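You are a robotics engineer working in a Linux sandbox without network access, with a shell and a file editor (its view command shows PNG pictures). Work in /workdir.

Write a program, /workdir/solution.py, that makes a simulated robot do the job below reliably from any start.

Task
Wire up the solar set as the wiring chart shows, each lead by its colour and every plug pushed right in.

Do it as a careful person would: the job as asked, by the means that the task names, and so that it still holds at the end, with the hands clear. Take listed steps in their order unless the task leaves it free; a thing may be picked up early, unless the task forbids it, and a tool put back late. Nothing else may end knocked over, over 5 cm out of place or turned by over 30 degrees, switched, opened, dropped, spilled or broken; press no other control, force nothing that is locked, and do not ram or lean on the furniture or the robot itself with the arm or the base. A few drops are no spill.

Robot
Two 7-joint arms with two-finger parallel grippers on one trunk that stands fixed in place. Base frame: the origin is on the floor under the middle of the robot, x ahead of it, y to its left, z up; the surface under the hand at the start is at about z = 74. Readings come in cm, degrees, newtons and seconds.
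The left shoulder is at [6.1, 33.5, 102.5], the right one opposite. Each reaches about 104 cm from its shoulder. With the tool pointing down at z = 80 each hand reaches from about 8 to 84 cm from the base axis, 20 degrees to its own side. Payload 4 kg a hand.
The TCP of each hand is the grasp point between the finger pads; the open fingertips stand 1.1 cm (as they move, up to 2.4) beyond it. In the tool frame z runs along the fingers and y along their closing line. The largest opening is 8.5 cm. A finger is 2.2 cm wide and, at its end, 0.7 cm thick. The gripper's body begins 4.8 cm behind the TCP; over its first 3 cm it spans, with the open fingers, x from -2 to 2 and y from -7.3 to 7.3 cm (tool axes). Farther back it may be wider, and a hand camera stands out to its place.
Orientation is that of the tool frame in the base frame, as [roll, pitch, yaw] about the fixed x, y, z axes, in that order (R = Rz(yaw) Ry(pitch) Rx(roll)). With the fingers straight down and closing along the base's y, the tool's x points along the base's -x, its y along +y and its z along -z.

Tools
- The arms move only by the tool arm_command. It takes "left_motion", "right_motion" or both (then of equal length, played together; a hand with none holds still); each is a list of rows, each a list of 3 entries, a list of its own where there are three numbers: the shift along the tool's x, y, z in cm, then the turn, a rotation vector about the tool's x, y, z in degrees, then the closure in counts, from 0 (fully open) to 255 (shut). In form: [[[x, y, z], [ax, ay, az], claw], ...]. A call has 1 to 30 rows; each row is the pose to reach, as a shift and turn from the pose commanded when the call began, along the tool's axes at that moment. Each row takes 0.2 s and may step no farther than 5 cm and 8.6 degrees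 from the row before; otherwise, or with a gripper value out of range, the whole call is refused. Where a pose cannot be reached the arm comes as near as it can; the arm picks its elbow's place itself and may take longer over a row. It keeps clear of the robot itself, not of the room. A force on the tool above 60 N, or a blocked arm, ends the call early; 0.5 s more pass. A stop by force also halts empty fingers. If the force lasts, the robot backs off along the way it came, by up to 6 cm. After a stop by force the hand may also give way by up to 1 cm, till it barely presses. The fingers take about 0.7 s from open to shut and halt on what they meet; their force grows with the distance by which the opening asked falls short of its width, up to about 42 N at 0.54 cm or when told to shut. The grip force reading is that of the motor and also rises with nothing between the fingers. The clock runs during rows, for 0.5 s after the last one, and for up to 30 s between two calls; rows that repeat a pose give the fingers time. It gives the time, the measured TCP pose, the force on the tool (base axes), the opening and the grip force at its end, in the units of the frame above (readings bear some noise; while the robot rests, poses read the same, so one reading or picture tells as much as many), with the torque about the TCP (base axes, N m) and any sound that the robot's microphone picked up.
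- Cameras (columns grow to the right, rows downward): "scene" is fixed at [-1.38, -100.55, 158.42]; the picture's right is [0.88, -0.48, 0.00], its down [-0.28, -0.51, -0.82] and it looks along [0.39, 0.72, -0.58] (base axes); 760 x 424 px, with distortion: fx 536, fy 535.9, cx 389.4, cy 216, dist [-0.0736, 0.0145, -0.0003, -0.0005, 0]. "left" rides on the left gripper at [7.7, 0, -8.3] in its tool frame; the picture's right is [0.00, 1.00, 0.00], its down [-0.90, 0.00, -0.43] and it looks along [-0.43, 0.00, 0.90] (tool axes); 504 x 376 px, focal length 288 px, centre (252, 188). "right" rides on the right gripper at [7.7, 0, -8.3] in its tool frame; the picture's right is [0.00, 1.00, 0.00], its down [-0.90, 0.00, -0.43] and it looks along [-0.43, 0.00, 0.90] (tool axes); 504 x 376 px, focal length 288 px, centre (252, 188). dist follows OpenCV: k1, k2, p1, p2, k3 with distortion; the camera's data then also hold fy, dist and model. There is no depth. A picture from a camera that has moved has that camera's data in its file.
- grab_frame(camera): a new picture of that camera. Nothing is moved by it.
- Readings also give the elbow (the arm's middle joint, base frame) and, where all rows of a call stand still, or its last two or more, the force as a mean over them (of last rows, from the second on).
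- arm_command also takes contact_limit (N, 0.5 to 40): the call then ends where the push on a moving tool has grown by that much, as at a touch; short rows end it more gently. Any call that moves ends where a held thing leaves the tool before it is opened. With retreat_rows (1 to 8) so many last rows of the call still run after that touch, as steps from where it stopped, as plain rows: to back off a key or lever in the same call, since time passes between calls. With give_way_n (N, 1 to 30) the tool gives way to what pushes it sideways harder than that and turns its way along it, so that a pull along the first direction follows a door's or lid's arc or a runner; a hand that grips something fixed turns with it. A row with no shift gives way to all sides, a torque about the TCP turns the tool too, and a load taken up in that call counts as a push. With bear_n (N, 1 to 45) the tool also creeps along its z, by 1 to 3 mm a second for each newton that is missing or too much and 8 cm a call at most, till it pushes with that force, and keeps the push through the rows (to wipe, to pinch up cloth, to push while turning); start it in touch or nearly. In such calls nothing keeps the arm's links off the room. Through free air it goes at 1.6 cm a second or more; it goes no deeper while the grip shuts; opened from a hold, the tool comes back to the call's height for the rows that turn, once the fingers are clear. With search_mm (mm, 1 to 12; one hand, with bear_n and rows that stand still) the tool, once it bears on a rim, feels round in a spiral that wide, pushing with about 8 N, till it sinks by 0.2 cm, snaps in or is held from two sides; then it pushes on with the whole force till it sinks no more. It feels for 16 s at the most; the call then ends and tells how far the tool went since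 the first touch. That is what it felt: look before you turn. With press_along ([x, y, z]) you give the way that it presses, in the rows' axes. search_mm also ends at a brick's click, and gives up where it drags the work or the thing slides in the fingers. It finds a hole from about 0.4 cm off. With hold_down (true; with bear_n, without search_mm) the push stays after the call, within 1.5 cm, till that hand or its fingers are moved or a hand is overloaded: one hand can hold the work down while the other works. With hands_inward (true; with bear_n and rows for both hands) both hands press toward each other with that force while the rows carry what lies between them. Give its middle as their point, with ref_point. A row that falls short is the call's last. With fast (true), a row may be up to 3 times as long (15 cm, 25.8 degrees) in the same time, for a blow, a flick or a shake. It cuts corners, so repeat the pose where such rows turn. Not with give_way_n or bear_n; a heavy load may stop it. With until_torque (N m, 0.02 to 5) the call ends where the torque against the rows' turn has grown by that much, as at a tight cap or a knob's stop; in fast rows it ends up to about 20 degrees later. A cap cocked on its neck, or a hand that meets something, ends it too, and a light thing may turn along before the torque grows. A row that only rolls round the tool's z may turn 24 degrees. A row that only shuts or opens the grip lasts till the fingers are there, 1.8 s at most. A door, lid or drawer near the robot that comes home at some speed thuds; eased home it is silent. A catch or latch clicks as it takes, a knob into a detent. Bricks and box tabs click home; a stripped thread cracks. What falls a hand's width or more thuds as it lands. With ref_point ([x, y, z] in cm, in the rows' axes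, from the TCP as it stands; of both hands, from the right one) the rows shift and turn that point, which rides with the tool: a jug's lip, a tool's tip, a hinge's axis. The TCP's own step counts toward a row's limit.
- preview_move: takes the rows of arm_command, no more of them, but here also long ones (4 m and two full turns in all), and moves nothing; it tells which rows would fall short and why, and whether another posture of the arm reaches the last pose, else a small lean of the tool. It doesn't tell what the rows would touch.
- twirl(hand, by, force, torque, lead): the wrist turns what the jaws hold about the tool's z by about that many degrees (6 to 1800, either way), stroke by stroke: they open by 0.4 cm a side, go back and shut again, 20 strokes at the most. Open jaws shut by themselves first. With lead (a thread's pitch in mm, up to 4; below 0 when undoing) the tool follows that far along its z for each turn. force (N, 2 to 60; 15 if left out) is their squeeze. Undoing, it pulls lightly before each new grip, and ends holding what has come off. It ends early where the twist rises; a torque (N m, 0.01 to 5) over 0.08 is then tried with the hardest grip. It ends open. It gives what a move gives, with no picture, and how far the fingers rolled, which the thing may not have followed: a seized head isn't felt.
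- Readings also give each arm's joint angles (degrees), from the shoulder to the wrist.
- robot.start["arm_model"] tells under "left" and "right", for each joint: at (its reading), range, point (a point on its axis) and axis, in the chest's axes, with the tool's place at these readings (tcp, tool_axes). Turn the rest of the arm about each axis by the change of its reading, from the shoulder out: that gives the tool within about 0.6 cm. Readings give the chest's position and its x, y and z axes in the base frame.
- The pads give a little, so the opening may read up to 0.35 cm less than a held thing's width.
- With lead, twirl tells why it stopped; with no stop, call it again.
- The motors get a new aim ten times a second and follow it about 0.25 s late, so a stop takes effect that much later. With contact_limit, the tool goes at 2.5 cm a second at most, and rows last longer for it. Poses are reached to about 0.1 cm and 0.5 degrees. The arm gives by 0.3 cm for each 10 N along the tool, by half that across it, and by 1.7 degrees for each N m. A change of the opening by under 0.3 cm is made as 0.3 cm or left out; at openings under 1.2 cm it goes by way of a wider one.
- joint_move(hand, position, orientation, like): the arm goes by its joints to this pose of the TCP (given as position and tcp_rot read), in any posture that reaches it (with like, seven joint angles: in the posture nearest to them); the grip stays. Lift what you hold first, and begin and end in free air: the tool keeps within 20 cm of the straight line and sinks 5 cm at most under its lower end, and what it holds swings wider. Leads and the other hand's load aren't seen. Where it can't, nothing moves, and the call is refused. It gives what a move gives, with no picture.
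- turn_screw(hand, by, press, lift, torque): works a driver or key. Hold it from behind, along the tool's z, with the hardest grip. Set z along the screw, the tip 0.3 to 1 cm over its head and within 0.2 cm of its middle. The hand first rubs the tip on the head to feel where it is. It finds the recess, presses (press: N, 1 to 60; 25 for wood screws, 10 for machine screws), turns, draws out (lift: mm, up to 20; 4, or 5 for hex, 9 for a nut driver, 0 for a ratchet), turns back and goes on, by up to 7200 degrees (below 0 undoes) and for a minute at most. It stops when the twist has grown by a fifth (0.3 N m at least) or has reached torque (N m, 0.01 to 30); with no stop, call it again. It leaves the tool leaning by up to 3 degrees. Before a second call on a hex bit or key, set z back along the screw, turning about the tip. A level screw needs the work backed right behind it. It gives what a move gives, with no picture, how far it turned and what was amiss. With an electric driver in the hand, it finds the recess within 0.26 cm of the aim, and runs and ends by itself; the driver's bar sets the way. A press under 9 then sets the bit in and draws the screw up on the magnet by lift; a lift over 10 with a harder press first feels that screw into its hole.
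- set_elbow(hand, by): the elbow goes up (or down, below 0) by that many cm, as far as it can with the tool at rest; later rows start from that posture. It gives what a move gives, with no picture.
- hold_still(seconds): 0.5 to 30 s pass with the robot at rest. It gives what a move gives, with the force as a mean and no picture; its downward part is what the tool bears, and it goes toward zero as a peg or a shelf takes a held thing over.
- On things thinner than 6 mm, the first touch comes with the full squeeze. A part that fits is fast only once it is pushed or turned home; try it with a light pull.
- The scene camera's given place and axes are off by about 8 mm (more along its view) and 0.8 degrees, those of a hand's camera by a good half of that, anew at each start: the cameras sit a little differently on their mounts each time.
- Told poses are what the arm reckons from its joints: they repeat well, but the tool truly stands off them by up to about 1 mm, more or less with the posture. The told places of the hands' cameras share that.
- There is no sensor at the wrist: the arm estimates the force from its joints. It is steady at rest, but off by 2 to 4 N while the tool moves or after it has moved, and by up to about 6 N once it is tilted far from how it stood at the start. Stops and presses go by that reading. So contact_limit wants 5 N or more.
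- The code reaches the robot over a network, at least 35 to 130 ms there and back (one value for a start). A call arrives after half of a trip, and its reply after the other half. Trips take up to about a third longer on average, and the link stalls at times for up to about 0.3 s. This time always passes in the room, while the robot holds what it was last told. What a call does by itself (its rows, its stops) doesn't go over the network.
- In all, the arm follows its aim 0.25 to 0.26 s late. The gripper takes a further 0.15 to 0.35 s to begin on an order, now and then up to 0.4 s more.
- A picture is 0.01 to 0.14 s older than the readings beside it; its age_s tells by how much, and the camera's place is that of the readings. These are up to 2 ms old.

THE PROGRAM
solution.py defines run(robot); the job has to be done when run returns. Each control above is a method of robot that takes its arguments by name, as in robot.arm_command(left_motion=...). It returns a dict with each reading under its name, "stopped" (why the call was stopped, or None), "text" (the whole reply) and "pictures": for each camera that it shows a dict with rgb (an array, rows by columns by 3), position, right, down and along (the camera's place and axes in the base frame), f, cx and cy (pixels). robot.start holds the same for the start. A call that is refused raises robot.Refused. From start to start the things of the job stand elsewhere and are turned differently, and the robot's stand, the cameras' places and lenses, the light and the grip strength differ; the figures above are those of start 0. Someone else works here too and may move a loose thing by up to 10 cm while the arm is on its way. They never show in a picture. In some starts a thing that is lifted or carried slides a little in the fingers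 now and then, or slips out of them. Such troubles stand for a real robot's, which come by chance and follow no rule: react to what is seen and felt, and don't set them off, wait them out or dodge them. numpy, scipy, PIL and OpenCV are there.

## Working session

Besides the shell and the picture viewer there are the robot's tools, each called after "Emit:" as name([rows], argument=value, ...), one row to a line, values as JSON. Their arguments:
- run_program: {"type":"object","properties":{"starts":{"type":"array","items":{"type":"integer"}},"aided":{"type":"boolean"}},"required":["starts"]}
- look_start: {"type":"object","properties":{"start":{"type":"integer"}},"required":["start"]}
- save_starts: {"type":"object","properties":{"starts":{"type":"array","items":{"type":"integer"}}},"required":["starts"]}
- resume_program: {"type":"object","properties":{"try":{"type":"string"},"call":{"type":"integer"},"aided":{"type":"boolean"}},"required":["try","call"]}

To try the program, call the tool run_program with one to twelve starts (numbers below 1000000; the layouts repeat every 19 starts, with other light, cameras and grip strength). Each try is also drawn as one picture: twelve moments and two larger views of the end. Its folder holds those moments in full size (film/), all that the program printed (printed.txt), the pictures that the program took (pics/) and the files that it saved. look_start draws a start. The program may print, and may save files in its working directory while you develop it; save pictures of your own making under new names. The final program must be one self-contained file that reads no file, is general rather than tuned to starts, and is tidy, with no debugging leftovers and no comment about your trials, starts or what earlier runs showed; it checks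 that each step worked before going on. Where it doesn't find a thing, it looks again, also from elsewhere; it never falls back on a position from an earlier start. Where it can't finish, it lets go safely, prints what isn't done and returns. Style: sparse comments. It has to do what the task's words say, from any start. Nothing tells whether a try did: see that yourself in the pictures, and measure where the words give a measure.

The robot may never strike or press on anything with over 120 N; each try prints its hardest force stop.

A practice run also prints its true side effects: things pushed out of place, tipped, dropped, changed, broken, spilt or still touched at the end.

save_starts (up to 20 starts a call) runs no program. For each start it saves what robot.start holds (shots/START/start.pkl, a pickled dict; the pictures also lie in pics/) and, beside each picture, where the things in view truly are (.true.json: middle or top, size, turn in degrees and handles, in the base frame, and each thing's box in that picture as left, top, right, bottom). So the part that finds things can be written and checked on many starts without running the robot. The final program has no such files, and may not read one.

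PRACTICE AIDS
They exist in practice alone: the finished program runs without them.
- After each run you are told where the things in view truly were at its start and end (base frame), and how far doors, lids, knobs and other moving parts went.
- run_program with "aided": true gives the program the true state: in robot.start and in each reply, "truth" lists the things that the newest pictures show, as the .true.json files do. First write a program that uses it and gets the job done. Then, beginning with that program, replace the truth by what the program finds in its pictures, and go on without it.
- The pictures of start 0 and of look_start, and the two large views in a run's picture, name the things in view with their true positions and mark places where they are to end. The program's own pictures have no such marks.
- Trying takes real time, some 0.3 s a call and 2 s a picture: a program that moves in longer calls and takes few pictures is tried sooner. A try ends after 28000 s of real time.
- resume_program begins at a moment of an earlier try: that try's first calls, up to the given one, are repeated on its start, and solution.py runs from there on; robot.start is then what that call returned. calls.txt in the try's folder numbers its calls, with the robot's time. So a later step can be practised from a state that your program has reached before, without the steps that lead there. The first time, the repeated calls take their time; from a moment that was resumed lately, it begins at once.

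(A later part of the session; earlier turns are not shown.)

View /workdir/view/a.png

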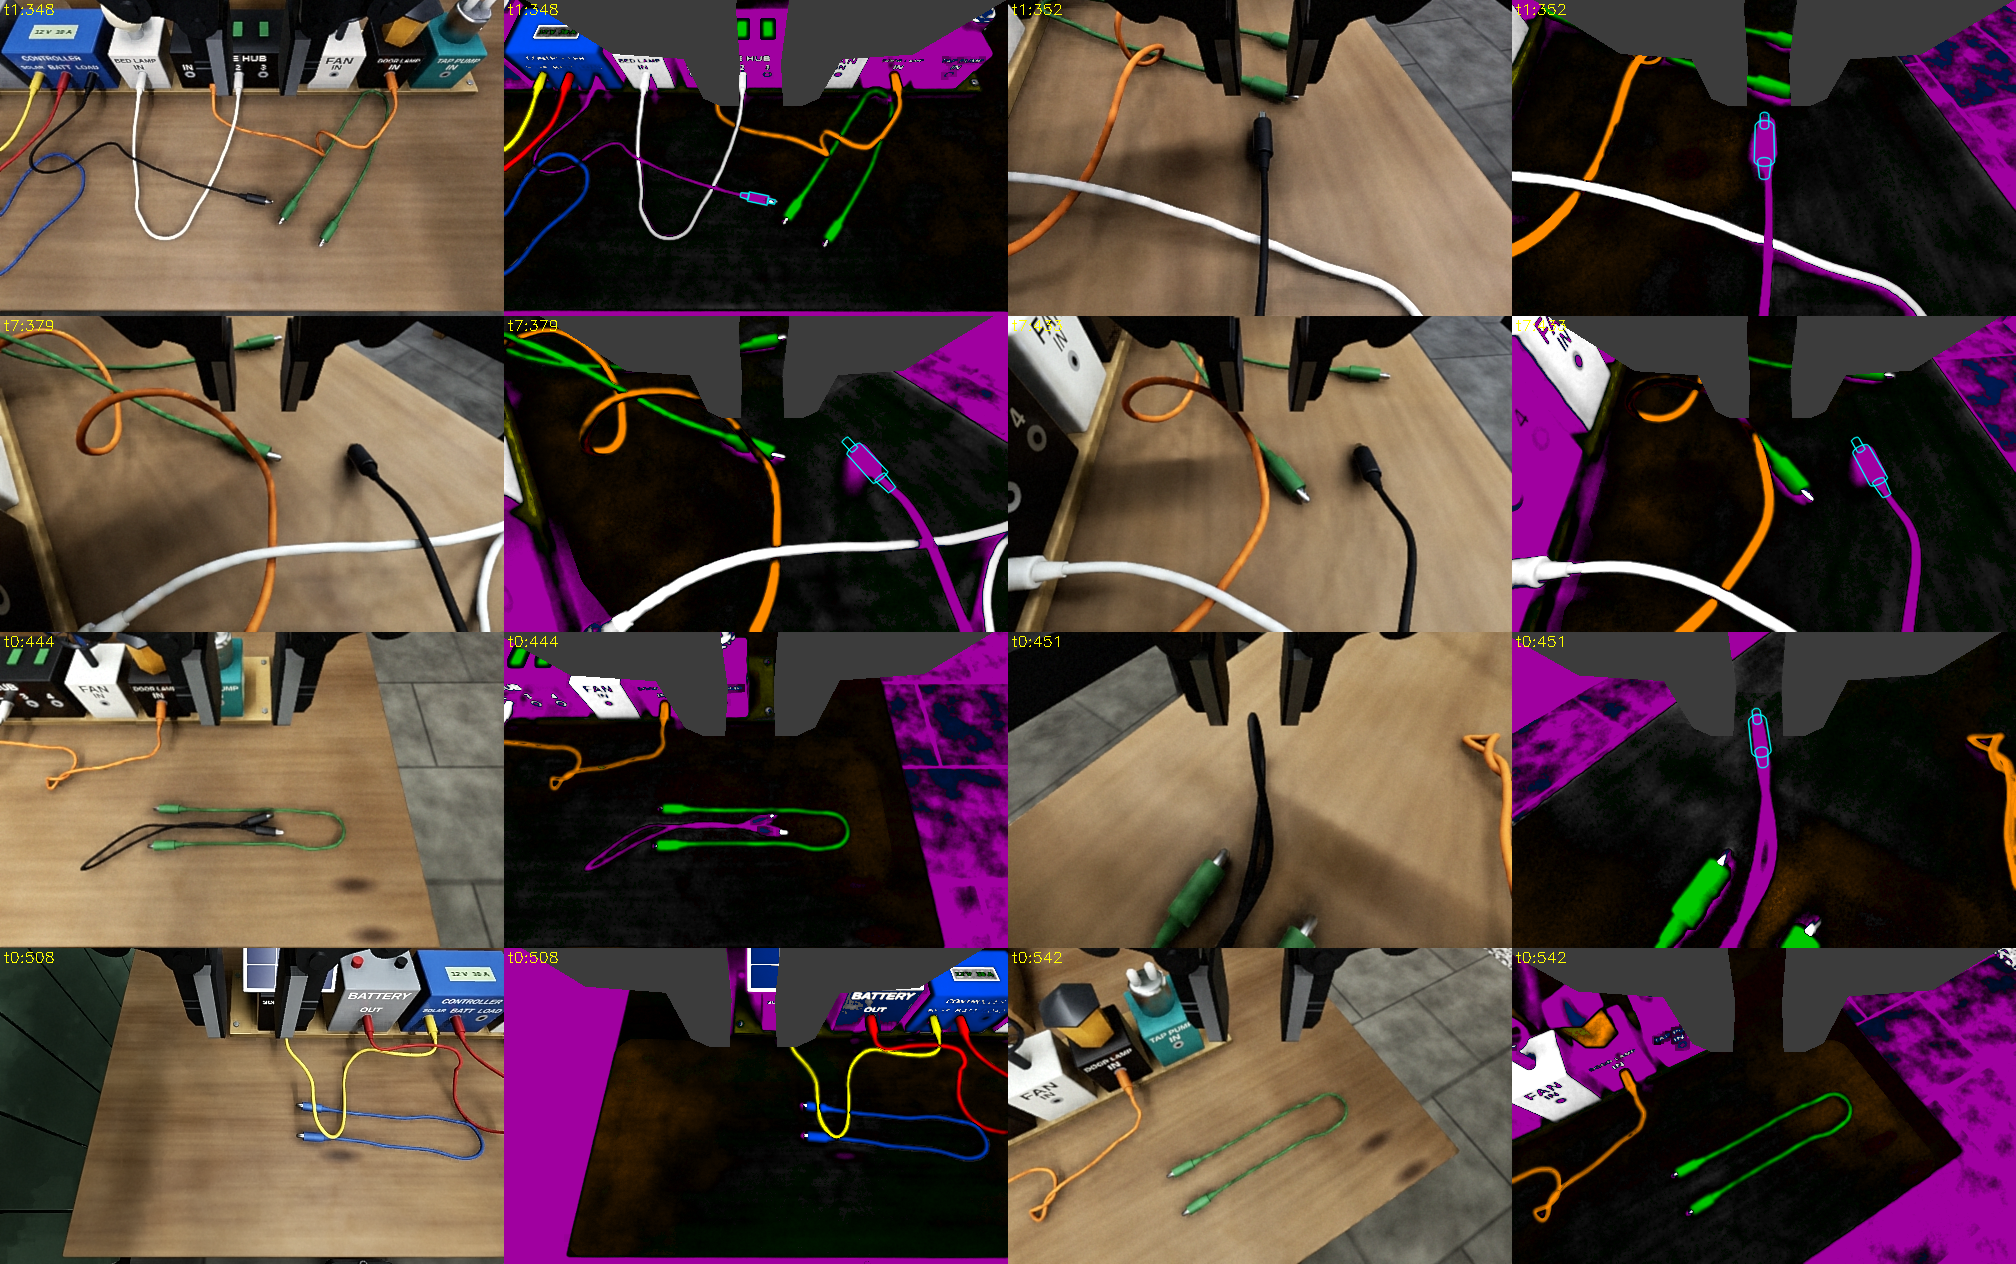

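```bash
cd /workdir; ls; wc -l src/*.py solution.py; cat build.sh; cat dev_shim.py
```

```text
__pycache__
ba0.py
ba1.py
base.py
base2.py
build.sh
cal0.pkl
candA.pkl
candB.pkl
coarse.pkl
d.sh
dev_shim.py
geo.py
lg.py
mk_cand.py
mk_pairs.py
mont.py
pairs011.pkl
pics
prev.pkl
pv011.pkl
rp.py
runs
shots
sm.py
solution.py
src
src_v1
src_v2
src_v3
src_v4
start0
t_board.py
t_cal.py
t_cal5.py
t_calls.py
t_cand.py
t_col.py
t_cord.py
t_cross.py
t_depth.py
t_dry.py
t_force.py
t_gap.py
t_hand.py
t_hind.py
t_ik.py
t_ins.py
t_land.py
t_lay.py
t_lin.py
t_map.py
t_mix.py
t_near.py
t_ortho.py
t_paint.py
t_pair.py
t_post.py
t_prev.py
t_push.py
t_q.py
t_room.py
t_see.py
t_stat.py
t_thin.py
t_tug.py
view
   108 src/a_head.py
   301 src/b_vision.py
   280 src/c_arm.py
   590 src/d_job.py
  1317 solution.py
  2596 total
#!/bin/bash
cd /workdir
cat src/a_head.py src/b_vision.py src/c_arm.py src/d_job.py dev_shim.py > solution.py
[ -n "$1" ] && echo "$1" >> solution.py
python3 -m py_compile solution.py && wc -l solution.py


# ---- development only
import pickle as _pickle, time as _time, traceback as _tb
class _Rec:
    def __init__(s, robot):
        s.r=robot; s.Refused=robot.Refused; s.start=robot.start; s.log=[('start',{},s.pack(robot.start))]; s.t0=_time.time()
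    def pack(s, reply):
        o=dict(reply)
        o['pictures']={c:dict(p,rgb=cv2.imencode('.png',p['rgb'])[1]) for c,p in reply.get('pictures',{}).items()}
        return o
    def __getattr__(s, name):
        def call(**kw):
            try: reply=getattr(s.r,name)(**kw)
            except s.Refused as e:
                s.log.append((name,kw,{'refused':str(e)})); dbg('REFUSED',name,e); raise
            s.log.append((name,kw,s.pack(reply)))
            if reply.get('stopped'): dbg('STOPPED',reply['stopped'][:110])
            return reply
        return call
_REC=[None]
import io as _io
_OUT=_io.StringIO() if 'DRY' not in globals() else None
def dbg(*a):
    np.set_printoptions(precision=2,suppress=True,linewidth=200)
    r=_REC[0]
    print('[%d]'%(len(r.log)-1 if r else 0),*[round(float(x),2) if isinstance(x,(float,np.floating)) else ' '.join(str(x).split()) for x in a],file=_OUT,flush=True)
def dev_look(arm): arm.look()
def dev_leg(arm,hanging):
    if hanging and arm.place[2]>40: arm.look(); dbg('top',arm.place,arm.force())
    return True
_run=run
def run(robot):
    rec=_REC[0]=_Rec(robot)
    try: _run(rec)
    except Exception: print(_tb.format_exc())
    finally:
        open('dbg.txt','w').write(_OUT.getvalue()); _pickle.dump(rec.log,open('log.pkl','wb')); print('wall %.0f s, cpu %.0f s'%(_time.time()-rec.t0,_time.process_time()))
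```

```bash
cd /workdir; cat src/a_head.py src/b_vision.py
```

```text
"""Wires up the solar set as its chart shows.

Lengths are in cm, angles in degrees. The work is planned in the board's frame: its origin is on
the table under the leftmost socket, x points into the boxes, y to the left and z up.
A place is (x, y, z, yaw, pitch, roll); the hand's place is that of its shut fingertips, with x
pointing away from its camera and z up the fingers.
"""
import collections
import functools
import itertools

import cv2
import numpy as np
from scipy import ndimage, optimize, spatial
from scipy.sparse import csgraph
from scipy.spatial.transform import Rotation

# The leads that lie nearest to the boxes come first, before wired ones hang over them.
CHART = {
    'yellow': ('solar panel out', 'controller solar'),
    'orange': ('fuse hub 1', 'door lamp in'),
    'red': ('battery out', 'controller batt'),
    'white': ('fuse hub 2', 'bed lamp in'),
    'black': ('controller load', 'fuse hub in'),
    'green': ('fuse hub 3', 'tap pump in'),
    'blue': ('fuse hub 4', 'fan in'),
}
SOCKETS = {name: np.array([0.0, -along, 5.0]) for name, along in {
    'solar panel out': 0.0, 'battery out': 11.5, 'controller solar': 20.2, 'controller batt': 24.0,
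    'controller load': 27.8, 'bed lamp in': 35.0, 'fuse hub in': 41.8, 'fuse hub 1': 45.3,
    'fuse hub 2': 48.8, 'fuse hub 3': 52.3, 'fuse hub 4': 55.8, 'fan in': 62.5,
    'door lamp in': 70.5, 'tap pump in': 78.5}.items()}
ROW = np.array(list(SOCKETS.values()))
TABLE_HEIGHT = 74.0
TABLE = (-29.5, -1.0, -100.0, 26.0)     # its free part: x from, x to, y from, y to

# The parts of a plug, as (x, radius) at both ends, from the middle of its body.
BODY = ((-1.3, 0.6), (1.3, 0.6))
TAIL = ((-2.35, 0.28), (-1.3, 0.4))
PIN = ((1.3, 0.28), (2.25, 0.28))

# Chroma (red less green, blue less green) of the leads, in units of the table's own colour.
CHROMA = {'yellow': (-0.34, -0.8), 'red': (0.7, 0.22), 'blue': (-0.55, 1.3), 'orange': (0.33, -0.42),
          'green': (-0.66, -0.16), 'white': (-0.32, 0.57)}

TCP = np.array([[-1, 0, 0, 0], [0, 1, 0, 0], [0, 0, -1, 2.38], [0, 0, 0, 1]])
STIFFNESS = np.array([1100, 1100, 1100, 1100, 275, 275, 275])      # of the joints, in N m per radian
UPPER_ARM, FOREARM, HAND = 42.1, 31.4, 33.3
GAP, SHUT = 2.1, 0.0
SNAG = 14.0     # N


class Trouble(Exception):
    pass


def frame(place):
    """The pose of a place, or of each of several; angles left out are 0."""
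    place = np.asarray(place, float)
    place = np.concatenate([place, np.zeros(place.shape[:-1] + (6 - place.shape[-1],))], axis=-1)
    pose = np.tile(np.eye(4), place.shape[:-1] + (1, 1))
    pose[..., :3, :3] = Rotation.from_euler('ZXY', place[..., [3, 5, 4]] * [1, 1, -1], degrees=True).as_matrix()
    pose[..., :3, 3] = place[..., :3]
    return pose


def place_of(pose, near_yaw=0.0):
    yaw, roll, dip = Rotation.from_matrix(pose[:3, :3]).as_euler('ZXY', degrees=True)
    return np.r_[pose[:3, 3], near_yaw + wrap(yaw - near_yaw), -dip, roll]


def first(option):
    return option[0]


def wrap(angle):
    return (angle + 180) % 360 - 180


def apply(pose, points):
    return np.asarray(points, float) @ pose[:3, :3].T + pose[:3, 3]


def shifted(place, x=0.0, y=0.0, z=0.0, yaw=0.0):
    return np.asarray(place, float) + [x, y, z, yaw, 0, 0]


def heading(yaw):
    return np.array([np.cos(np.radians(yaw)), np.sin(np.radians(yaw))])


def bearing(vector):
    return np.degrees(np.arctan2(vector[1], vector[0]))


def excess(value, limit):
    return np.maximum(value - limit, 0)


def ramp(value, zero, one):
    return np.clip((value - zero) / (one - zero), 0, 1)


def on_table(points, margin=0.0):
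    x, y = points[..., 0], points[..., 1]
    return (x > TABLE[0] + margin) & (x < TABLE[1] - margin) & (y > TABLE[2] + margin) & (y < TABLE[3] - margin)


# ---------------------------------------------------------------- pictures

class View:
    """A picture from a hand's camera; its arm knows where the camera truly sits."""

    def __init__(self, arm, picture):
        self.arm, self.rgb, self.told_f = arm, picture['rgb'], picture['f']
        self.centre = np.array([picture['cx'], picture['cy']]) - 0.5
        self.told = np.eye(4)
        axes = np.array([picture['right'], picture['down'], picture['along']]).T
        self.told[:3, :3] = Rotation.from_matrix(axes).as_matrix()
        self.told[:3, 3] = picture['position']
        self.opening, self.joints = arm.opening, arm.joints
        self.painted = None
        self.update()

    def update(self):
        to_board = np.linalg.inv(self.arm.board_at(self.joints))
        self.pose = to_board @ self.told @ frame(self.arm.camera_error[:6])
        self.inverse = np.linalg.inv(self.pose)
        self.hand = to_board @ self.told @ np.linalg.inv(self.arm.mount)
        self.f = self.told_f * (1 + self.arm.camera_error[6] / 100)

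    def project(self, points):
        q = apply(self.inverse, points)
        return q[..., :2] / np.maximum(q[..., 2:], 0.5) * self.f + self.centre

    def on_level(self, pixels, z):
        rays = np.insert((pixels - self.centre) / self.f, 2, 1, axis=-1) @ self.pose[:3, :3].T
        return self.pose[:3, 3] + rays * (z - self.pose[2, 3]) / np.minimum(rays[..., 2:], -1e-3)

    def sample(self, image, points):
        uv = self.project(points).astype(np.float32)
        return cv2.remap(image, uv[..., 0], uv[..., 1], cv2.INTER_LINEAR)

    def scale(self, point):
        return self.f / apply(self.inverse, point)[2]

    def unhidden(self):
        """1 where the fingers don't hide the picture."""
        mask = np.ones(self.rgb.shape[:2], np.uint8)
        w = self.opening / 2
        pad = [(1.2, w - 0.03, -0.1), (1.2, w + 0.8, -0.1), (1.2, w + 1.4, 0.5),
               (1.3, w + 1.7, 3.9), (1.2, w - 0.03, 3.9)]
        link = [(1.6, w - 0.03, 3.4), (1.6, w + 3.7, 3.8), (2.1, 7.3, 9.0), (2.1, 0.4, 9.0)]
        for part, side in itertools.product((pad, link), (1, -1)):
            corners = [(x * face, y * side, z) for x, y, z in part for face in (1, -1)]
            outline = cv2.convexHull((self.project(apply(self.hand, corners)) * 8).astype(np.int32))
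            cv2.fillConvexPoly(mask, outline, 0, shift=3)
        return mask.astype(np.float32)

    def paint(self):
        """How much of each pixel each lead covers, from 0 to about 1."""
        if self.painted is None:
            self.free = self.unhidden()
            pixels = np.stack(np.mgrid[:self.rgb.shape[0], :self.rgb.shape[1]][::-1], axis=-1)
            self.table = on_table(self.on_level(pixels, 0.3)) & (self.free > 0)
            rgb = cv2.GaussianBlur(self.rgb, (0, 0), 0.6)
            if self.table.sum() > 15000:
                self.arm.wood = np.median(rgb[self.table], axis=0)
            ratio = (rgb + 10.0) / (self.arm.wood + 10.0)
            light = np.where(self.table, np.minimum(ratio.mean(axis=2), 2.5), 1)
            light = cv2.medianBlur((100 * light).astype(np.uint8), min(int(4.5 * self.f / self.pose[2, 3]), 120) | 1)
            red, green, blue = np.moveaxis(ratio, -1, 0) / np.maximum(light / 100, 0.5)
            paint = {}
            for colour, (a, b) in CHROMA.items():
                amount = ((red - green) * a + (blue - green) * b) / (a * a + b * b)
                aside = np.abs((red - green) * b - (blue - green) * a) / (a * a + b * b)
                paint[colour] = np.maximum(amount, 0) * ramp(aside / np.maximum(amount, 0.3), 0.75, 0.4)
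            paint['blue'] *= ramp(blue / red, 1.2, 1.6) * ramp(red, 1.2, 0.95)
            paint['white'] = np.minimum(paint['white'], (red - 0.7) / 0.55) * ramp(blue / red, 2.6, 2.1)
            paint['white'] *= ramp(red, 0.85, 1.1)
            paint['green'] *= ramp(red, 1.25, 1.05)
            gloss = {'orange': ramp(red, 1.1, 1.65) * ramp(red - np.maximum(green, blue), 0, 0.12) * ramp(green, 0.95, 1.1),
                     'yellow': ramp(red, 1.1, 1.6) * ramp(green - np.maximum(red, blue), 0, 0.15)}
            for colour in gloss:
                paint[colour] = np.maximum(paint[colour] * ramp(red, 0.7, 1.1), gloss[colour])
            coloured = ndimage.maximum_filter(np.max([paint[c] for c in ('blue', 'green', 'red')], axis=0), 7)
            paint['black'] = ramp(1.5 * blue - 2.5 * red, -0.7, -0.2) * ramp(red, 0.85, 0.65) * ramp(coloured, 0.45, 0.3)
            grey = np.max([red, green, blue], axis=0).astype(np.float32)
            kernel = np.ones((int(1.1 * self.f / self.pose[2, 3]) | 1,) * 2)
            lines = ramp(cv2.morphologyEx(grey, cv2.MORPH_BLACKHAT, kernel), 0.1, 0.35) * ramp(grey, 0.95, 0.8)
            coloured = ndimage.maximum_filter(np.max([paint[c] for c in CHROMA], axis=0), len(kernel))
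            self.dark_lines = (lines * ramp(coloured, 0.5, 0.3)).astype(np.float32)
            self.painted = {colour: (np.clip(amount, 0, 1.5) * self.free).astype(np.float32)
                            for colour, amount in paint.items()}
        return self.painted

    def others(self, colour):
        paint = self.paint()
        strongest = np.max([paint[c] for c in CHART if c != colour], axis=0)
        return ((strongest > 0.5) & (strongest > paint[colour])).astype(np.float32)


# ---------------------------------------------------------------- the board

def dark_spots(view):
    """Places at the sockets' height where a dark spot has a light ring round it."""
    grey = cv2.GaussianBlur(view.rgb.min(axis=2).astype(np.float32), (0, 0), 0.7)
    v, u = np.nonzero((grey == ndimage.minimum_filter(grey, 3))
                      & (ndimage.maximum_filter(grey, 9) > grey + 30))
    points = view.on_level(np.c_[u, v], ROW[0, 2])
    depth = apply(view.inverse, points)[:, 2]
    radii = np.linspace(0.2, 0.65, 6)[:, None, None] * view.f / depth
    angles = np.radians(np.arange(0, 360, 30))[:, None]
    ring = ndimage.map_coordinates(grey, [v + radii * np.sin(angles), u + radii * np.cos(angles)], order=1)
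    rise = ring.max(axis=0) - grey[v, u]
    return points[(depth < 75) & (rise.min(axis=0) > np.maximum(22, 0.4 * rise.max(axis=0))), :2]


def match_row(spots):
    """Where the row of sockets fits the spots best, and about how many of them agree."""
    best = 0.0, None
    if len(spots):
        tree = spatial.cKDTree(spots)
        for yaw in range(-90, 91):
            row = apply(frame([0, 0, 0, yaw]), ROW)[:, :2]
            origins = (spots[:, None] - row[1::2]).reshape(-1, 2)
            misses = tree.query(origins[:, None] + row, distance_upper_bound=3)[0]
            votes = np.exp(-(misses / 1.2) ** 2).sum(axis=1)
            if votes.max() > best[0]:
                best = votes.max(), np.r_[origins[votes.argmax()], 0, yaw]
    return best


def find_ring(view, socket, reach):
    """The middle of an empty socket on the boxes' front plane, or None."""
    cell, radius = 0.04, 14
    uv = view.project(socket)
    if (uv < 12).any() or (uv > 2 * view.centre - 12).any() or not 6 < view.scale(socket) < 40:
        return None
    span = np.arange(-round(reach / cell) - radius, round(reach / cell) + radius + 1) * cell
    z, y = np.meshgrid(span, span, indexing='ij')
    patch = view.sample(view.rgb, socket + np.stack([0 * y, y, z], axis=-1)).mean(axis=2, dtype=np.float32)
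    r = np.hypot(*np.mgrid[-radius:radius + 1, -radius:radius + 1])
    ring = cv2.GaussianBlur(np.clip(r - 0.3 / cell + 0.5, 0, 1).astype(np.float32), (0, 0), 1.5)
    fit = cv2.matchTemplate(patch, ring, cv2.TM_CCOEFF_NORMED, mask=(r < radius - 0.5).astype(np.float32))
    fit = np.nan_to_num(fit, posinf=0, neginf=0)
    i, j = np.unravel_index(fit.argmax(), fit.shape)
    if fit[i, j] < 0.88 or not 0 < min(i, j) <= max(i, j) < len(fit) - 1:
        return None
    if np.ptp(patch[i:i + 2 * radius + 1, j:j + 2 * radius + 1][r < radius - 2]) < 25:
        return None
    dz, dy = ((a - c) / (2 * (a - 2 * b + c)) for a, b, c in (fit[i - 1:i + 2, j], fit[i, j - 1:j + 2]))
    return socket + [0, span[j + radius] + dy * cell, span[i + radius] + dz * cell]


def adjust(arm, views, reach):
    """Fits the board's place and the errors of camera and joints to the sockets seen; gives the misses in px."""
    seen = []
    for view in views:
        rings = [(socket, find_ring(view, socket, reach)) for socket in ROW]
        rings = np.array([pair for pair in rings if pair[1] is not None])
        if len(rings) >= 2:
            seen.append((view, rings[:, 0], view.project(rings[:, 1])))

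    def misses(state):
        arm.site, arm.camera_error, arm.joint_error = frame(state[:4]), state[4:11], state[11:]
        for view in views:
            view.update()
        return [(view.project(sockets) - pixels).ravel() for view, sockets, pixels in seen]

    def weighed(state):
        pixels = np.concatenate([[], *misses(state)])
        return np.r_[np.arcsinh(pixels / reach) * reach / 0.15, (state[2] - TABLE_HEIGHT) / 0.15,
                     state[4:11] / [0.5, 0.5, 1.0, 0.6, 0.6, 0.6, 0.2], state[11:] / 0.08]

    start = np.r_[place_of(arm.site)[:4], arm.camera_error, arm.joint_error]
    return [np.abs(pixels) for pixels in misses(optimize.least_squares(weighed, start).x)]


# ---------------------------------------------------------------- plugs

def outline_distance(view, pose, part, pixels):
    """Distance in px of pixels from the outline of a part of a plug, below 0 inside it."""
    turn = np.radians(np.arange(0, 360, 15))
    rims = [np.c_[np.full(24, x), r * np.cos(turn), r * np.sin(turn)] for x, r in part]
    points = view.project(apply(pose, np.concatenate(rims)))
    axis = points[24:].mean(axis=0) - points[:24].mean(axis=0)
    flanks = np.radians([84, 87, 93, 96, 264, 267, 273, 276])
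    angles = np.arctan2(axis[1], axis[0]) + np.r_[turn, flanks]
    normals = np.array([np.cos(angles), np.sin(angles)])
    return (pixels @ normals - (points @ normals).max(axis=0)).max(axis=1)


class Patch:
    """The pixels round a plug in one view, to compare its outline with."""

    def __init__(self, view, colour, pose, margin):
        self.view = view
        scale = view.scale(pose[:3, 3])
        middle, size = view.project(pose[:3, 3]), (3.0 + margin) * scale
        low = np.maximum(middle - size, 0).astype(int)
        high = np.minimum(middle + size, 2 * view.centre).astype(int)
        pixels = np.mgrid[low[0]:max(low[0], high[0]), low[1]:max(low[1], high[1])].reshape(2, -1).T
        body, tail, pin = (outline_distance(view, pose, part, pixels) for part in (BODY, TAIL, PIN))
        cord = outline_distance(view, pose, ((-3.8, 0.9), (-2.75, 0.6)), pixels)
        at = pixels[:, 1], pixels[:, 0]
        paint = view.paint()[colour][at]
        keep = (np.minimum(body, tail) < margin * scale) & (cord > 0) & (view.free[at] > 0)
        keep &= view.others(colour)[at] == 0
        if colour in ('white', 'black'):
            keep &= (pin > 0.1 * scale) | (body < 0)
        core = keep & (body < -0.15 * scale)
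        self.seen = core.sum() / max(1, (body < -0.15 * scale).sum())
        full = np.clip(np.percentile(paint[core], 40), 0.6, 2.0) if core.sum() > 5 else 1.0
        self.pixels, self.paint = pixels[keep].astype(float), np.minimum(paint[keep] / full, 1)

    def drawn(self, pose, grow=0.0):
        distance = np.minimum(*(outline_distance(self.view, pose, part, self.pixels) for part in (BODY, TAIL)))
        return 0.5 - 0.5 * np.tanh((distance - grow) / 1.6)

    def overlap(self, pose):
        drawn = self.drawn(pose)
        return np.minimum(drawn, self.paint).sum() / max(1.0, np.maximum(drawn, self.paint).sum())


def fit_plug(views, colour, pose, sigma, margins=(0.7, 0.35)):
    """Fits a plug's outline to the views. Sigma: how far each of x, y, z, yaw, pitch may differ."""
    sigma = np.array(sigma, float)
    free, change = sigma > 0, np.zeros(5)

    def moved(values):
        change[free] = values[:free.sum()]
        return pose @ frame(change)

    def misses(values, patches):
        now = moved(values)
        return np.concatenate([p.drawn(now, grow) - p.paint for p, grow in zip(patches, values[free.sum():])]
                              + [values[:free.sum()] / sigma[free], values[free.sum():] / 0.7])

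    values = np.zeros(free.sum() + len(views))
    steps = np.r_[np.array([0.1, 0.1, 0.1, 3, 3])[free], np.ones(len(views))]
    for margin in margins:
        patches = [Patch(view, colour, moved(values), margin) for view in views]
        values = optimize.least_squares(lambda v: misses((v - 100) * steps, patches), values / steps + 100,
                                        diff_step=5e-4, max_nfev=15, ftol=1e-3).x
        values = (values - 100) * steps
    return moved(values), min(p.overlap(moved(values)) * (p.seen > 0.3) for p in patches)


def locate_plug(views, colour, pose):
    """A plug's pose from several views; it rests on the table unless it is clearly seen to be propped up."""
    pose, overlap = fit_plug(views, colour, pose, [1, 1, 0.5, 20, 10])
    x, y, z, yaw, pitch, _ = place_of(pose)
    dbg('free', place_of(pose))
    doubt = {'black': 8, 'white': 5}.get(colour, 3)
    pitch = (pitch - 1.5) * ramp(abs(pitch - 1.5), doubt, doubt + 2)
    resting = max(heading(abs(pitch)) @ (radius, abs(end)) for end, radius in BODY + PIN)
    return fit_plug(views, colour, frame([x, y, max(resting, z - 0.35), yaw, pitch]), [1, 1, 0, 20, 0], (0.35,))[0], overlap


def locate_cord(views, colour, pose):
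    """The middle of a piece of cord near a pose, on the table or over it, or None."""
    trials = np.array(list(itertools.product([0], np.arange(-3, 3.05, 0.1), np.arange(0.25, 5.6, 0.25), range(-30, 31, 10))))
    poses = frame(place_of(pose) * [1, 1, 0, 1, 0, 0]) @ frame(trials)
    pieces = poses[:, None, :3, 3] + np.linspace(-0.9, 0.9, 7)[:, None] * poses[:, None, :3, 0]
    paints = [cv2.GaussianBlur(np.minimum(view.paint()[colour], 1), (0, 0), 1.5) for view in views]
    cover = np.min([view.sample(paint, pieces).mean(axis=1) for view, paint in zip(views, paints)], axis=0)
    best = np.argmax(cover - np.abs(trials) @ [0, 0.04, 0.02, 0.001])
    return poses[best, :3, 3] if cover[best] > 0.45 else None


CELL = 0.15


def level_grid(z):
    """Points over the table and a little beyond it."""
    return np.moveaxis(np.mgrid[TABLE[0] - 3:2:CELL, TABLE[2]:TABLE[3]:CELL, z:z + 1], 0, -1)[:, :, 0]


def find_plugs(view, colour):
    """The plugs of one colour that lie on the table in this view, best first."""
    points = level_grid(0.6)
    paint = view.sample(np.minimum(view.paint()[colour], 1), points)
    thick = cv2.GaussianBlur(paint, (0, 0), 0.45 / CELL) - 0.7 * cv2.GaussianBlur(paint, (0, 0), 1.5 / CELL)
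    peaks = np.argwhere((thick > 0.3) & (thick == ndimage.maximum_filter(thick, 13)) & on_table(points, 0.8))
    body = np.mgrid[-1.1:1.2:0.22, -0.35:0.4:0.35].reshape(2, -1).T
    flanks = np.array([(x, y) for x in np.arange(-1.2, 2.1, 0.4) for y in (-1.05, 1.05)] + [(2.7, 0), (3.1, 0)] * 3)
    tail = np.array([(x, 0) for x in np.arange(-2.9, -1.5, 0.2)])
    trials = np.array(list(itertools.product(np.arange(-0.9, 1, 0.3), (-0.15, 0, 0.15), range(0, 360, 8))))
    along = heading(trials[:, 2]).T
    across = along @ [[0, 1], [-1, 0]]
    plugs = []
    for peak in sorted(peaks, key=lambda p: -thick[tuple(p)])[:8]:
        def mean_at(shape):
            xy = ((shape[:, :1] + trials[:, 0])[..., None] * along + (shape[:, 1:] + trials[:, 1])[..., None] * across)
            return ndimage.map_coordinates(paint, np.moveaxis(peak + xy / CELL, -1, 0), order=1).mean(axis=0)

        score = mean_at(body) - 1.2 * mean_at(flanks) + 0.4 * mean_at(tail)
        k = score.argmax()
        xy = points[tuple(peak)][:2] + trials[k, 0] * along[k] + trials[k, 1] * across[k]
        if score[k] > 0.55 and all(np.linalg.norm(xy - p[:2, 3]) > 1.1 for p, _ in plugs):
            pose, overlap = fit_plug([view], colour, frame([*xy, 0.6, trials[k, 2]]), [1, 1, 0, 20, 0], (0.6,))
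            ahead = view.sample(view.paint()[colour], apply(pose, np.mgrid[2:3.3:0.2, -0.8:0.9:0.1, 0:1].T[0]))
            overlap -= 0.15 * (ahead.max(axis=0).min() > 0.3)
            if overlap > 0.58 and all(np.linalg.norm(pose[:2, 3] - p[:2, 3]) > 1.1 for p, _ in plugs):
                plugs.append((pose, overlap))
    return sorted(plugs, key=lambda plug: -plug[1])
```

```bash
cd /workdir; cat src/c_arm.py
```

```text
# ---------------------------------------------------------------- the arms

def hull_points():
    """Points on the hand's surface, in its own frame, with the fingers nearly shut."""
    chains = [[(1.1, 1.8, 0), (1.1, 2.3, 0.6), (1.3, 2.5, 3.6), (1.5, 4.5, 4.3), (2, 6.9, 9.3), (2, 6.9, 10)],
              [(2.8, 2.8, 12.5), (2.8, 2.8, 34)], [(3.9, 0, 12.5), (3.9, 0, 34)], [(0, 4.2, 10.5), (0, 4.2, 34)]]
    points = [np.linspace(a, b, 5) * (x, y, 1) for chain in chains for a, b in zip(chain, chain[1:])
              for x in (1, -1) for y in (1, -1)]
    fittings = [(5.4, 1.5, 10.9), (5.4, 1.5, 14.4), (-9.1, 1.5, 10.7), (-10.2, 1.5, 12.9), (-6.6, 1.5, 11.7),
                (-9.2, 4.7, 16.3), (-9.2, 4.7, 19)]
    return np.concatenate(points + [np.array(fittings) * (1, y, 1) for y in (1, -1)])


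HULL = hull_points()


def is_clear(place, seated=(), margin=0.4):
    """Whether the hand keeps off the board, what stands on it and the plugs in the given sockets."""
    x, y, z = apply(frame(place), HULL).T
    x = x + margin
    top = np.select([x > 13, x > 7, x > 2.2, x > 0, x > -0.7], [99, 22, 19.5, 11, 1.1], -9)
    if ((z < top + margin) & (((y < 9.5) & (y > -87)) | (x > 13))).any():
        return False
    return not any(((x > -4.2) & (np.abs(y - SOCKETS[name][1]) < 0.9) & (np.abs(z - 5) < 1.3)).any() for name in seated)


def between(path, step, turn):
    """Places along a path, without its first one, at most a step or a turn apart."""
    places = []
    for a, b in zip(path, path[1:]):
        count = max(np.linalg.norm(b[:3] - a[:3]) / step, np.linalg.norm(b[3:] - a[3:]) / turn, 1)
        places += list(np.linspace(a, b, int(np.ceil(count)) + 1)[1:])
    return places


class Arm:
    """One arm with its camera, and its own reckoning of where the board stands."""

    def __init__(self, cell, side):
        self.cell, self.robot, self.side = cell, cell.robot, side
        self.sign = 1 if side == 'left' else -1
        self.model = self.robot.start['arm_model'][side]
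        self.chest = frame(self.robot.start['chest position'])
        self.shoulder = apply(self.chest, self.model['point'][1])
        self.rest = frame([30, 42 * self.sign, 108, 45 * self.sign])
        self.site = self.board = frame([0, 0, TABLE_HEIGHT])
        self.camera_error, self.joint_error, self.mount = np.zeros(7), np.zeros(7), np.eye(4)
        self.mount = np.linalg.inv(self.measured()) @ View(self, self.robot.start['pictures'][side]).told
        self.calibrated, self.wood = False, None
        self.claw = self.opening
        self.resume()

    def reading(self, name):
        return np.array(self.cell.reply[f'{self.side}_{name}'], float)

    @property
    def opening(self):
        return float(self.reading('opening'))

    @property
    def joints(self):
        return self.reading('joint angles')

    def links(self, joints):
        """How each link stands at these joint angles, against how it stood at the start."""
        turns = np.tile(np.eye(4), (7, 1, 1))
        angles = (joints - self.model['at'])[:, None]
        turns[:, :3, :3] = Rotation.from_rotvec(angles * self.model['axis'], degrees=True).as_matrix()
        turns[:, :3, 3] = [point - apply(turn, point) for turn, point in zip(turns, self.model['point'])]
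        return list(itertools.accumulate(turns, np.matmul, initial=self.chest))[1:]

    def board_at(self, joints):
        """Where the board seems to stand by the arm's readings in this posture."""
        return self.links(joints)[-1] @ np.linalg.inv(self.links(joints + self.joint_error)[-1]) @ self.site

    def measured(self):
        """The hand's pose in the base frame."""
        pose = frame(self.reading('position'))
        pose[:3, :3] = Rotation.from_euler('xyz', self.reading('tcp_rot'), degrees=True).as_matrix()
        return pose @ np.linalg.inv(TCP)

    def in_board(self, pose):
        """The place of a pose in the base frame; its yaw counts the wrist's whole turns."""
        return place_of(np.linalg.inv(self.board) @ pose, self.yaw - place_of(self.board)[3])

    @property
    def place(self):
        return self.in_board(self.aim)

    @property
    def actual(self):
        return self.in_board(self.measured())

    def force(self):
        return self.board[:3, :3].T @ self.reading('contact_force')

    def rows(self, places):
        claw = int(np.clip(round((8.55 - self.claw) * 29.8), 0, 255)) if self.claw else 255
        rows, before = [], np.zeros(3)
        for step in np.linalg.inv(self.aim @ TCP) @ self.board @ frame(places) @ TCP:
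            turn = Rotation.from_matrix(step[:3, :3]).as_rotvec(degrees=True)
            other_way = turn * (1 - 360 / max(np.linalg.norm(turn), 1e-9))
            before = min(turn, other_way, key=lambda t: np.linalg.norm(t - before))
            rows.append([step[:3, 3].tolist(), before.tolist(), claw])
        return {f'{self.side}_motion': rows}

    def send(self, places, **options):
        """One call; False if it was stopped."""
        self.cell.reply = self.robot.arm_command(**self.rows(places), **options)
        self.aim = self.board @ frame(places[-1])
        self.yaw = places[-1][3] + place_of(self.board)[3]
        self.board = self.board_at(self.joints)
        if self.cell.reply['stopped']:
            self.resume()
        return not self.cell.reply['stopped']

    def resume(self):
        """Takes the measured pose as the one commanded."""
        self.aim, self.board = self.measured(), self.board_at(self.joints)
        wrist = apply(self.aim, [0, 0, HAND]) - self.shoulder
        self.yaw = place_of(self.aim, bearing(wrist) + self.sign * (180 - self.joints[6]))[3]

    def move(self, *path, step=4.0, ease=3, rest=1, **options):
        """Goes through the places, gaining and losing speed over some rows; False if the hand didn't get there."""
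        places = [self.place] * (ease - 1) + between([self.place, *path], step, 8.0) + [path[-1]] * (ease - 1 + rest)
        places = np.lib.stride_tricks.sliding_window_view(places, ease, axis=0).mean(axis=-1)
        longest = 30 if np.ptp(places[:, 3]) < 160 else 21
        parts = np.array_split(places, -(-len(places) // longest))
        free = all(self.send(part, **options) and np.linalg.norm(self.force()) < SNAG for part in parts)
        miss = self.actual - self.place
        if not free or np.linalg.norm(miss[:3]) > 0.8 or np.abs(miss[3:]).max() > 3:
            self.resume()
            return False
        return True

    def settle(self, *path, **options):
        """Like move, but to within a fraction of a millimetre."""
        arrived = self.move(*path, step=2.0, rest=2, **options)
        miss = self.actual - path[-1]
        if arrived and (np.abs(miss[:3]).max() > 0.07 or np.abs(miss[3:]).max() > 0.6):
            self.resume()
            arrived = self.move(path[-1])
        return arrived

    def grip(self, opening):
        self.claw = opening
        self.send([self.place])
        return self.opening

    def look(self):
        return View(self, self.robot.grab_frame(camera=self.side)['pictures'][self.side])

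    def strain(self, places):
        """How hard each place is on the arm, with its elbow swung the best way: 0 is easy, inf out of reach."""
        poses = self.board @ frame(places)
        wrist = poses[:, :3, 3] + HAND * poses[:, :3, 2] - self.shoulder
        stretch = np.linalg.norm(wrist, axis=1)
        out = wrist / stretch[:, None]
        side = np.cross([0, 0, 1], out) / np.hypot(out[:, :1], out[:, 1:2])
        cosine = np.clip((FOREARM ** 2 + stretch ** 2 - UPPER_ARM ** 2) / (2 * FOREARM * stretch), -1, 1)[:, None]
        swing = np.arange(-40, 51, 10)[:, None]
        up, aside = heading(self.sign * swing[..., None])
        forearm = cosine * out - np.sqrt(1 - cosine ** 2) * (up * np.cross(out, side) + aside * side)
        x, y, z = np.einsum('kni,nij->jkn', forearm, poses[:, :3, :3])
        bend = np.degrees(np.arccos(np.clip(-z, -1, 1)))
        yaw = np.asarray(places)[:, 3] + place_of(self.board)[3] - bearing(out.T)
        twist = np.abs(180 - self.sign * (yaw - wrap(bearing((x, y)) + yaw)))
        cost = 3 * excess(bend, 103) + 2 * excess(twist, 155) + 0.5 * excess(-swing, 0) + 0.5 * excess(swing, 30)
        cost = np.where((bend < 114) & (twist < 172), cost, np.inf).min(axis=0)
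        cost += 1.5 * excess(25, np.where((twist < 150) & (swing > 10), bend, 90).min(axis=0))
        return np.where((stretch > 27) & (stretch < 72.5), cost + 8 * excess(stretch, 68) + 5 * excess(34, stretch), np.inf)

    def effort(self, path):
        return self.strain(between(path, 8, 25)).max() + 0.1 * np.abs(np.diff([place[3] for place in path])).sum()

    def turns(self, options):
        """Those of the (cost, place, ...) options that the arm can take, in each turn of its wrist, easiest first."""
        options = [(cost, shifted(place, yaw=turn), *more) for cost, place, *more in options for turn in (-360, 0, 360)]
        strains = self.strain([option[1] for option in options]) if options else []
        return sorted([(cost + strain, *more) for (cost, *more), strain in zip(options, strains) if strain < np.inf], key=first)

    def lead(self, place):
        """How far the command must be ahead of a place for each newton of push towards the boxes."""
        links = np.linalg.inv(self.board) @ self.links(self.joints)
        axes = np.array([link[:3, :3] @ axis for link, axis in zip(links, self.model['axis'])])
        levers = np.cross(axes, [place[:3] - apply(link, point) for link, point in zip(links, self.model['point'])])
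        bends = levers[:, 0] / 100 / STIFFNESS
        x, y, z = np.degrees(bends @ axes)
        return np.r_[bends @ levers, z, -y, x]

    def bear(self, place, force):
        """Aims at a place while pushing this hard towards the boxes; False if stopped."""
        aim = place + force * self.lead(place)
        return self.send([(self.place + aim) / 2, aim, aim])

    def can_follow(self, path):
        """Whether the arm, from where it stands, keeps to the whole path."""
        try:
            return 'fall short' not in self.robot.preview_move(**self.rows(between([self.place, *path], 30, 40)))['text']
        except self.robot.Refused:
            return False

    def aimed(self, target, distance, yaw, tilt):
        """The hand's place from which its camera sees a point just under the fingertips."""
        turned = frame([0, 0, 0, yaw, tilt])
        camera = target - apply(turned, distance * np.array([0.235, 0, -0.972]))
        return np.r_[camera - apply(turned, self.mount[:3, 3]), yaw, tilt, 0]

    def route(self, goal):
        """A path for the empty hand: up, across while turning, and down."""
        start, paths = self.place, []
        near = np.linalg.norm(start[:2] - goal[:2]) < 10 and abs(start[3] - goal[3]) < 30
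        for level, share in itertools.product((6 if near else 10, 14, 18, 23, 28), (1, 0)):
            over = [np.r_[p[:2], max(p[2], level), p[3:]] for p in (start, goal)]
            if not share:
                x = min(start[0], goal[0], -14)
                over[1:1] = [np.r_[x, start[1], level, start[3:]], np.r_[x, goal[1], level, goal[3:]]]
            if all(is_clear(p, margin=1.5) for p in between(over, 3, 10)[:-1]):
                path = [p for p, before in zip(over + [goal], [start] + over) if np.abs(p - before).max() > 0.01]
                paths.append((self.effort([start, *path]) + level + 8 * (1 - share), path))
        return min(paths, key=first)[1] if paths else None

    def reach(self, place):
        """Takes the empty hand to a place."""
        if np.abs(self.joints[[0, 2, 4]]).max() > 145 or self.joints[5] < -35:
            self.unwind()
        if np.abs(place - self.place).max() < 0.05:
            return True
        path = self.route(place)
        return bool(path) and self.can_follow(path) and self.move(*path, rest=2)

    def go(self, options):
        """Takes the empty hand to the easiest of the (cost, place) options."""
        ranked = [(cost + 0.1 * abs(place[3] - self.place[3]), place) for cost, place in self.turns(options)]
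        return any(self.reach(place) for _, place in sorted(ranked, key=first)[:6])

    def park(self):
        return self.go([(0, place_of(np.linalg.inv(self.board) @ self.rest))]) or self.unwind()

    def unwind(self):
        """Brings the joints back to a roomy posture, well clear of the boxes."""
        x, y, z = self.place[:3]
        self.move(np.r_[x, y, max(z, 15), self.place[3:]], np.r_[min(x, -20), y, max(z, 25), self.place[3:]])
        goal = self.rest @ TCP
        try:
            self.cell.reply = self.robot.joint_move(
                hand=self.side, position=goal[:3, 3].tolist(), like=[-20 * self.sign, 0, 0, 90, 0, 90, 150],
                orientation=Rotation.from_matrix(goal[:3, :3]).as_euler('xyz', degrees=True).tolist())
        except self.robot.Refused:
            return False
        self.resume()
        dbg('unwound', self.side, self.joints)
        return True

    def calibrate(self):
        """Looks at the sockets from several sides to learn the board's place and the errors of camera and joints."""
        shoulder = apply(np.linalg.inv(self.board), self.shoulder)
        middle = np.clip(shoulder[1] - 12 * self.sign, -58, -20)
        views = []
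        for side, distance, yaw, tilt in ((0, 30, 0, 20), (-14, 26, 0, 35), (-10, 27, -38, 40), (0, 25, 0, 50),
                                          (14, 26, 0, 35), (10, 27, 38, 40), (-8, 30, 35, 25), (8, 30, -20, 25),
                                          (0, 30, 20, 35), (-20, 30, -20, 35), (20, 30, 20, 35), (-20, 26, 10, 25),
                                          (20, 26, -10, 25), (0, 24, -25, 22), (0, 24, 25, 22)):
            place = self.aimed(np.array([0, middle + side * self.sign, 5]), distance, yaw * self.sign, tilt)
            if min(self.turns([(0, place)]), key=first, default=[np.inf])[0] < 25 and self.go([(0, place)]):
                views.append(self.look())
                if len(views) >= 7 and self.learn(views):
                    return True
        return len(views) >= 4 and self.learn(views)

    def learn(self, views):
        for reach in (1.3, 0.8, 0.4):
            misses = adjust(self, views, reach)
        self.board = self.board_at(self.joints)
        pixels = np.concatenate([[], *misses])
        self.calibrated = len(misses) >= 4 and len(pixels) >= 40 and np.percentile(pixels, 85) < 0.45
        dbg('calibrated', self.side, len(views), len(misses), len(pixels), np.percentile(pixels, [50, 85, 100]), place_of(self.site)[:4], self.camera_error, self.joint_error)
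        return self.calibrated
```

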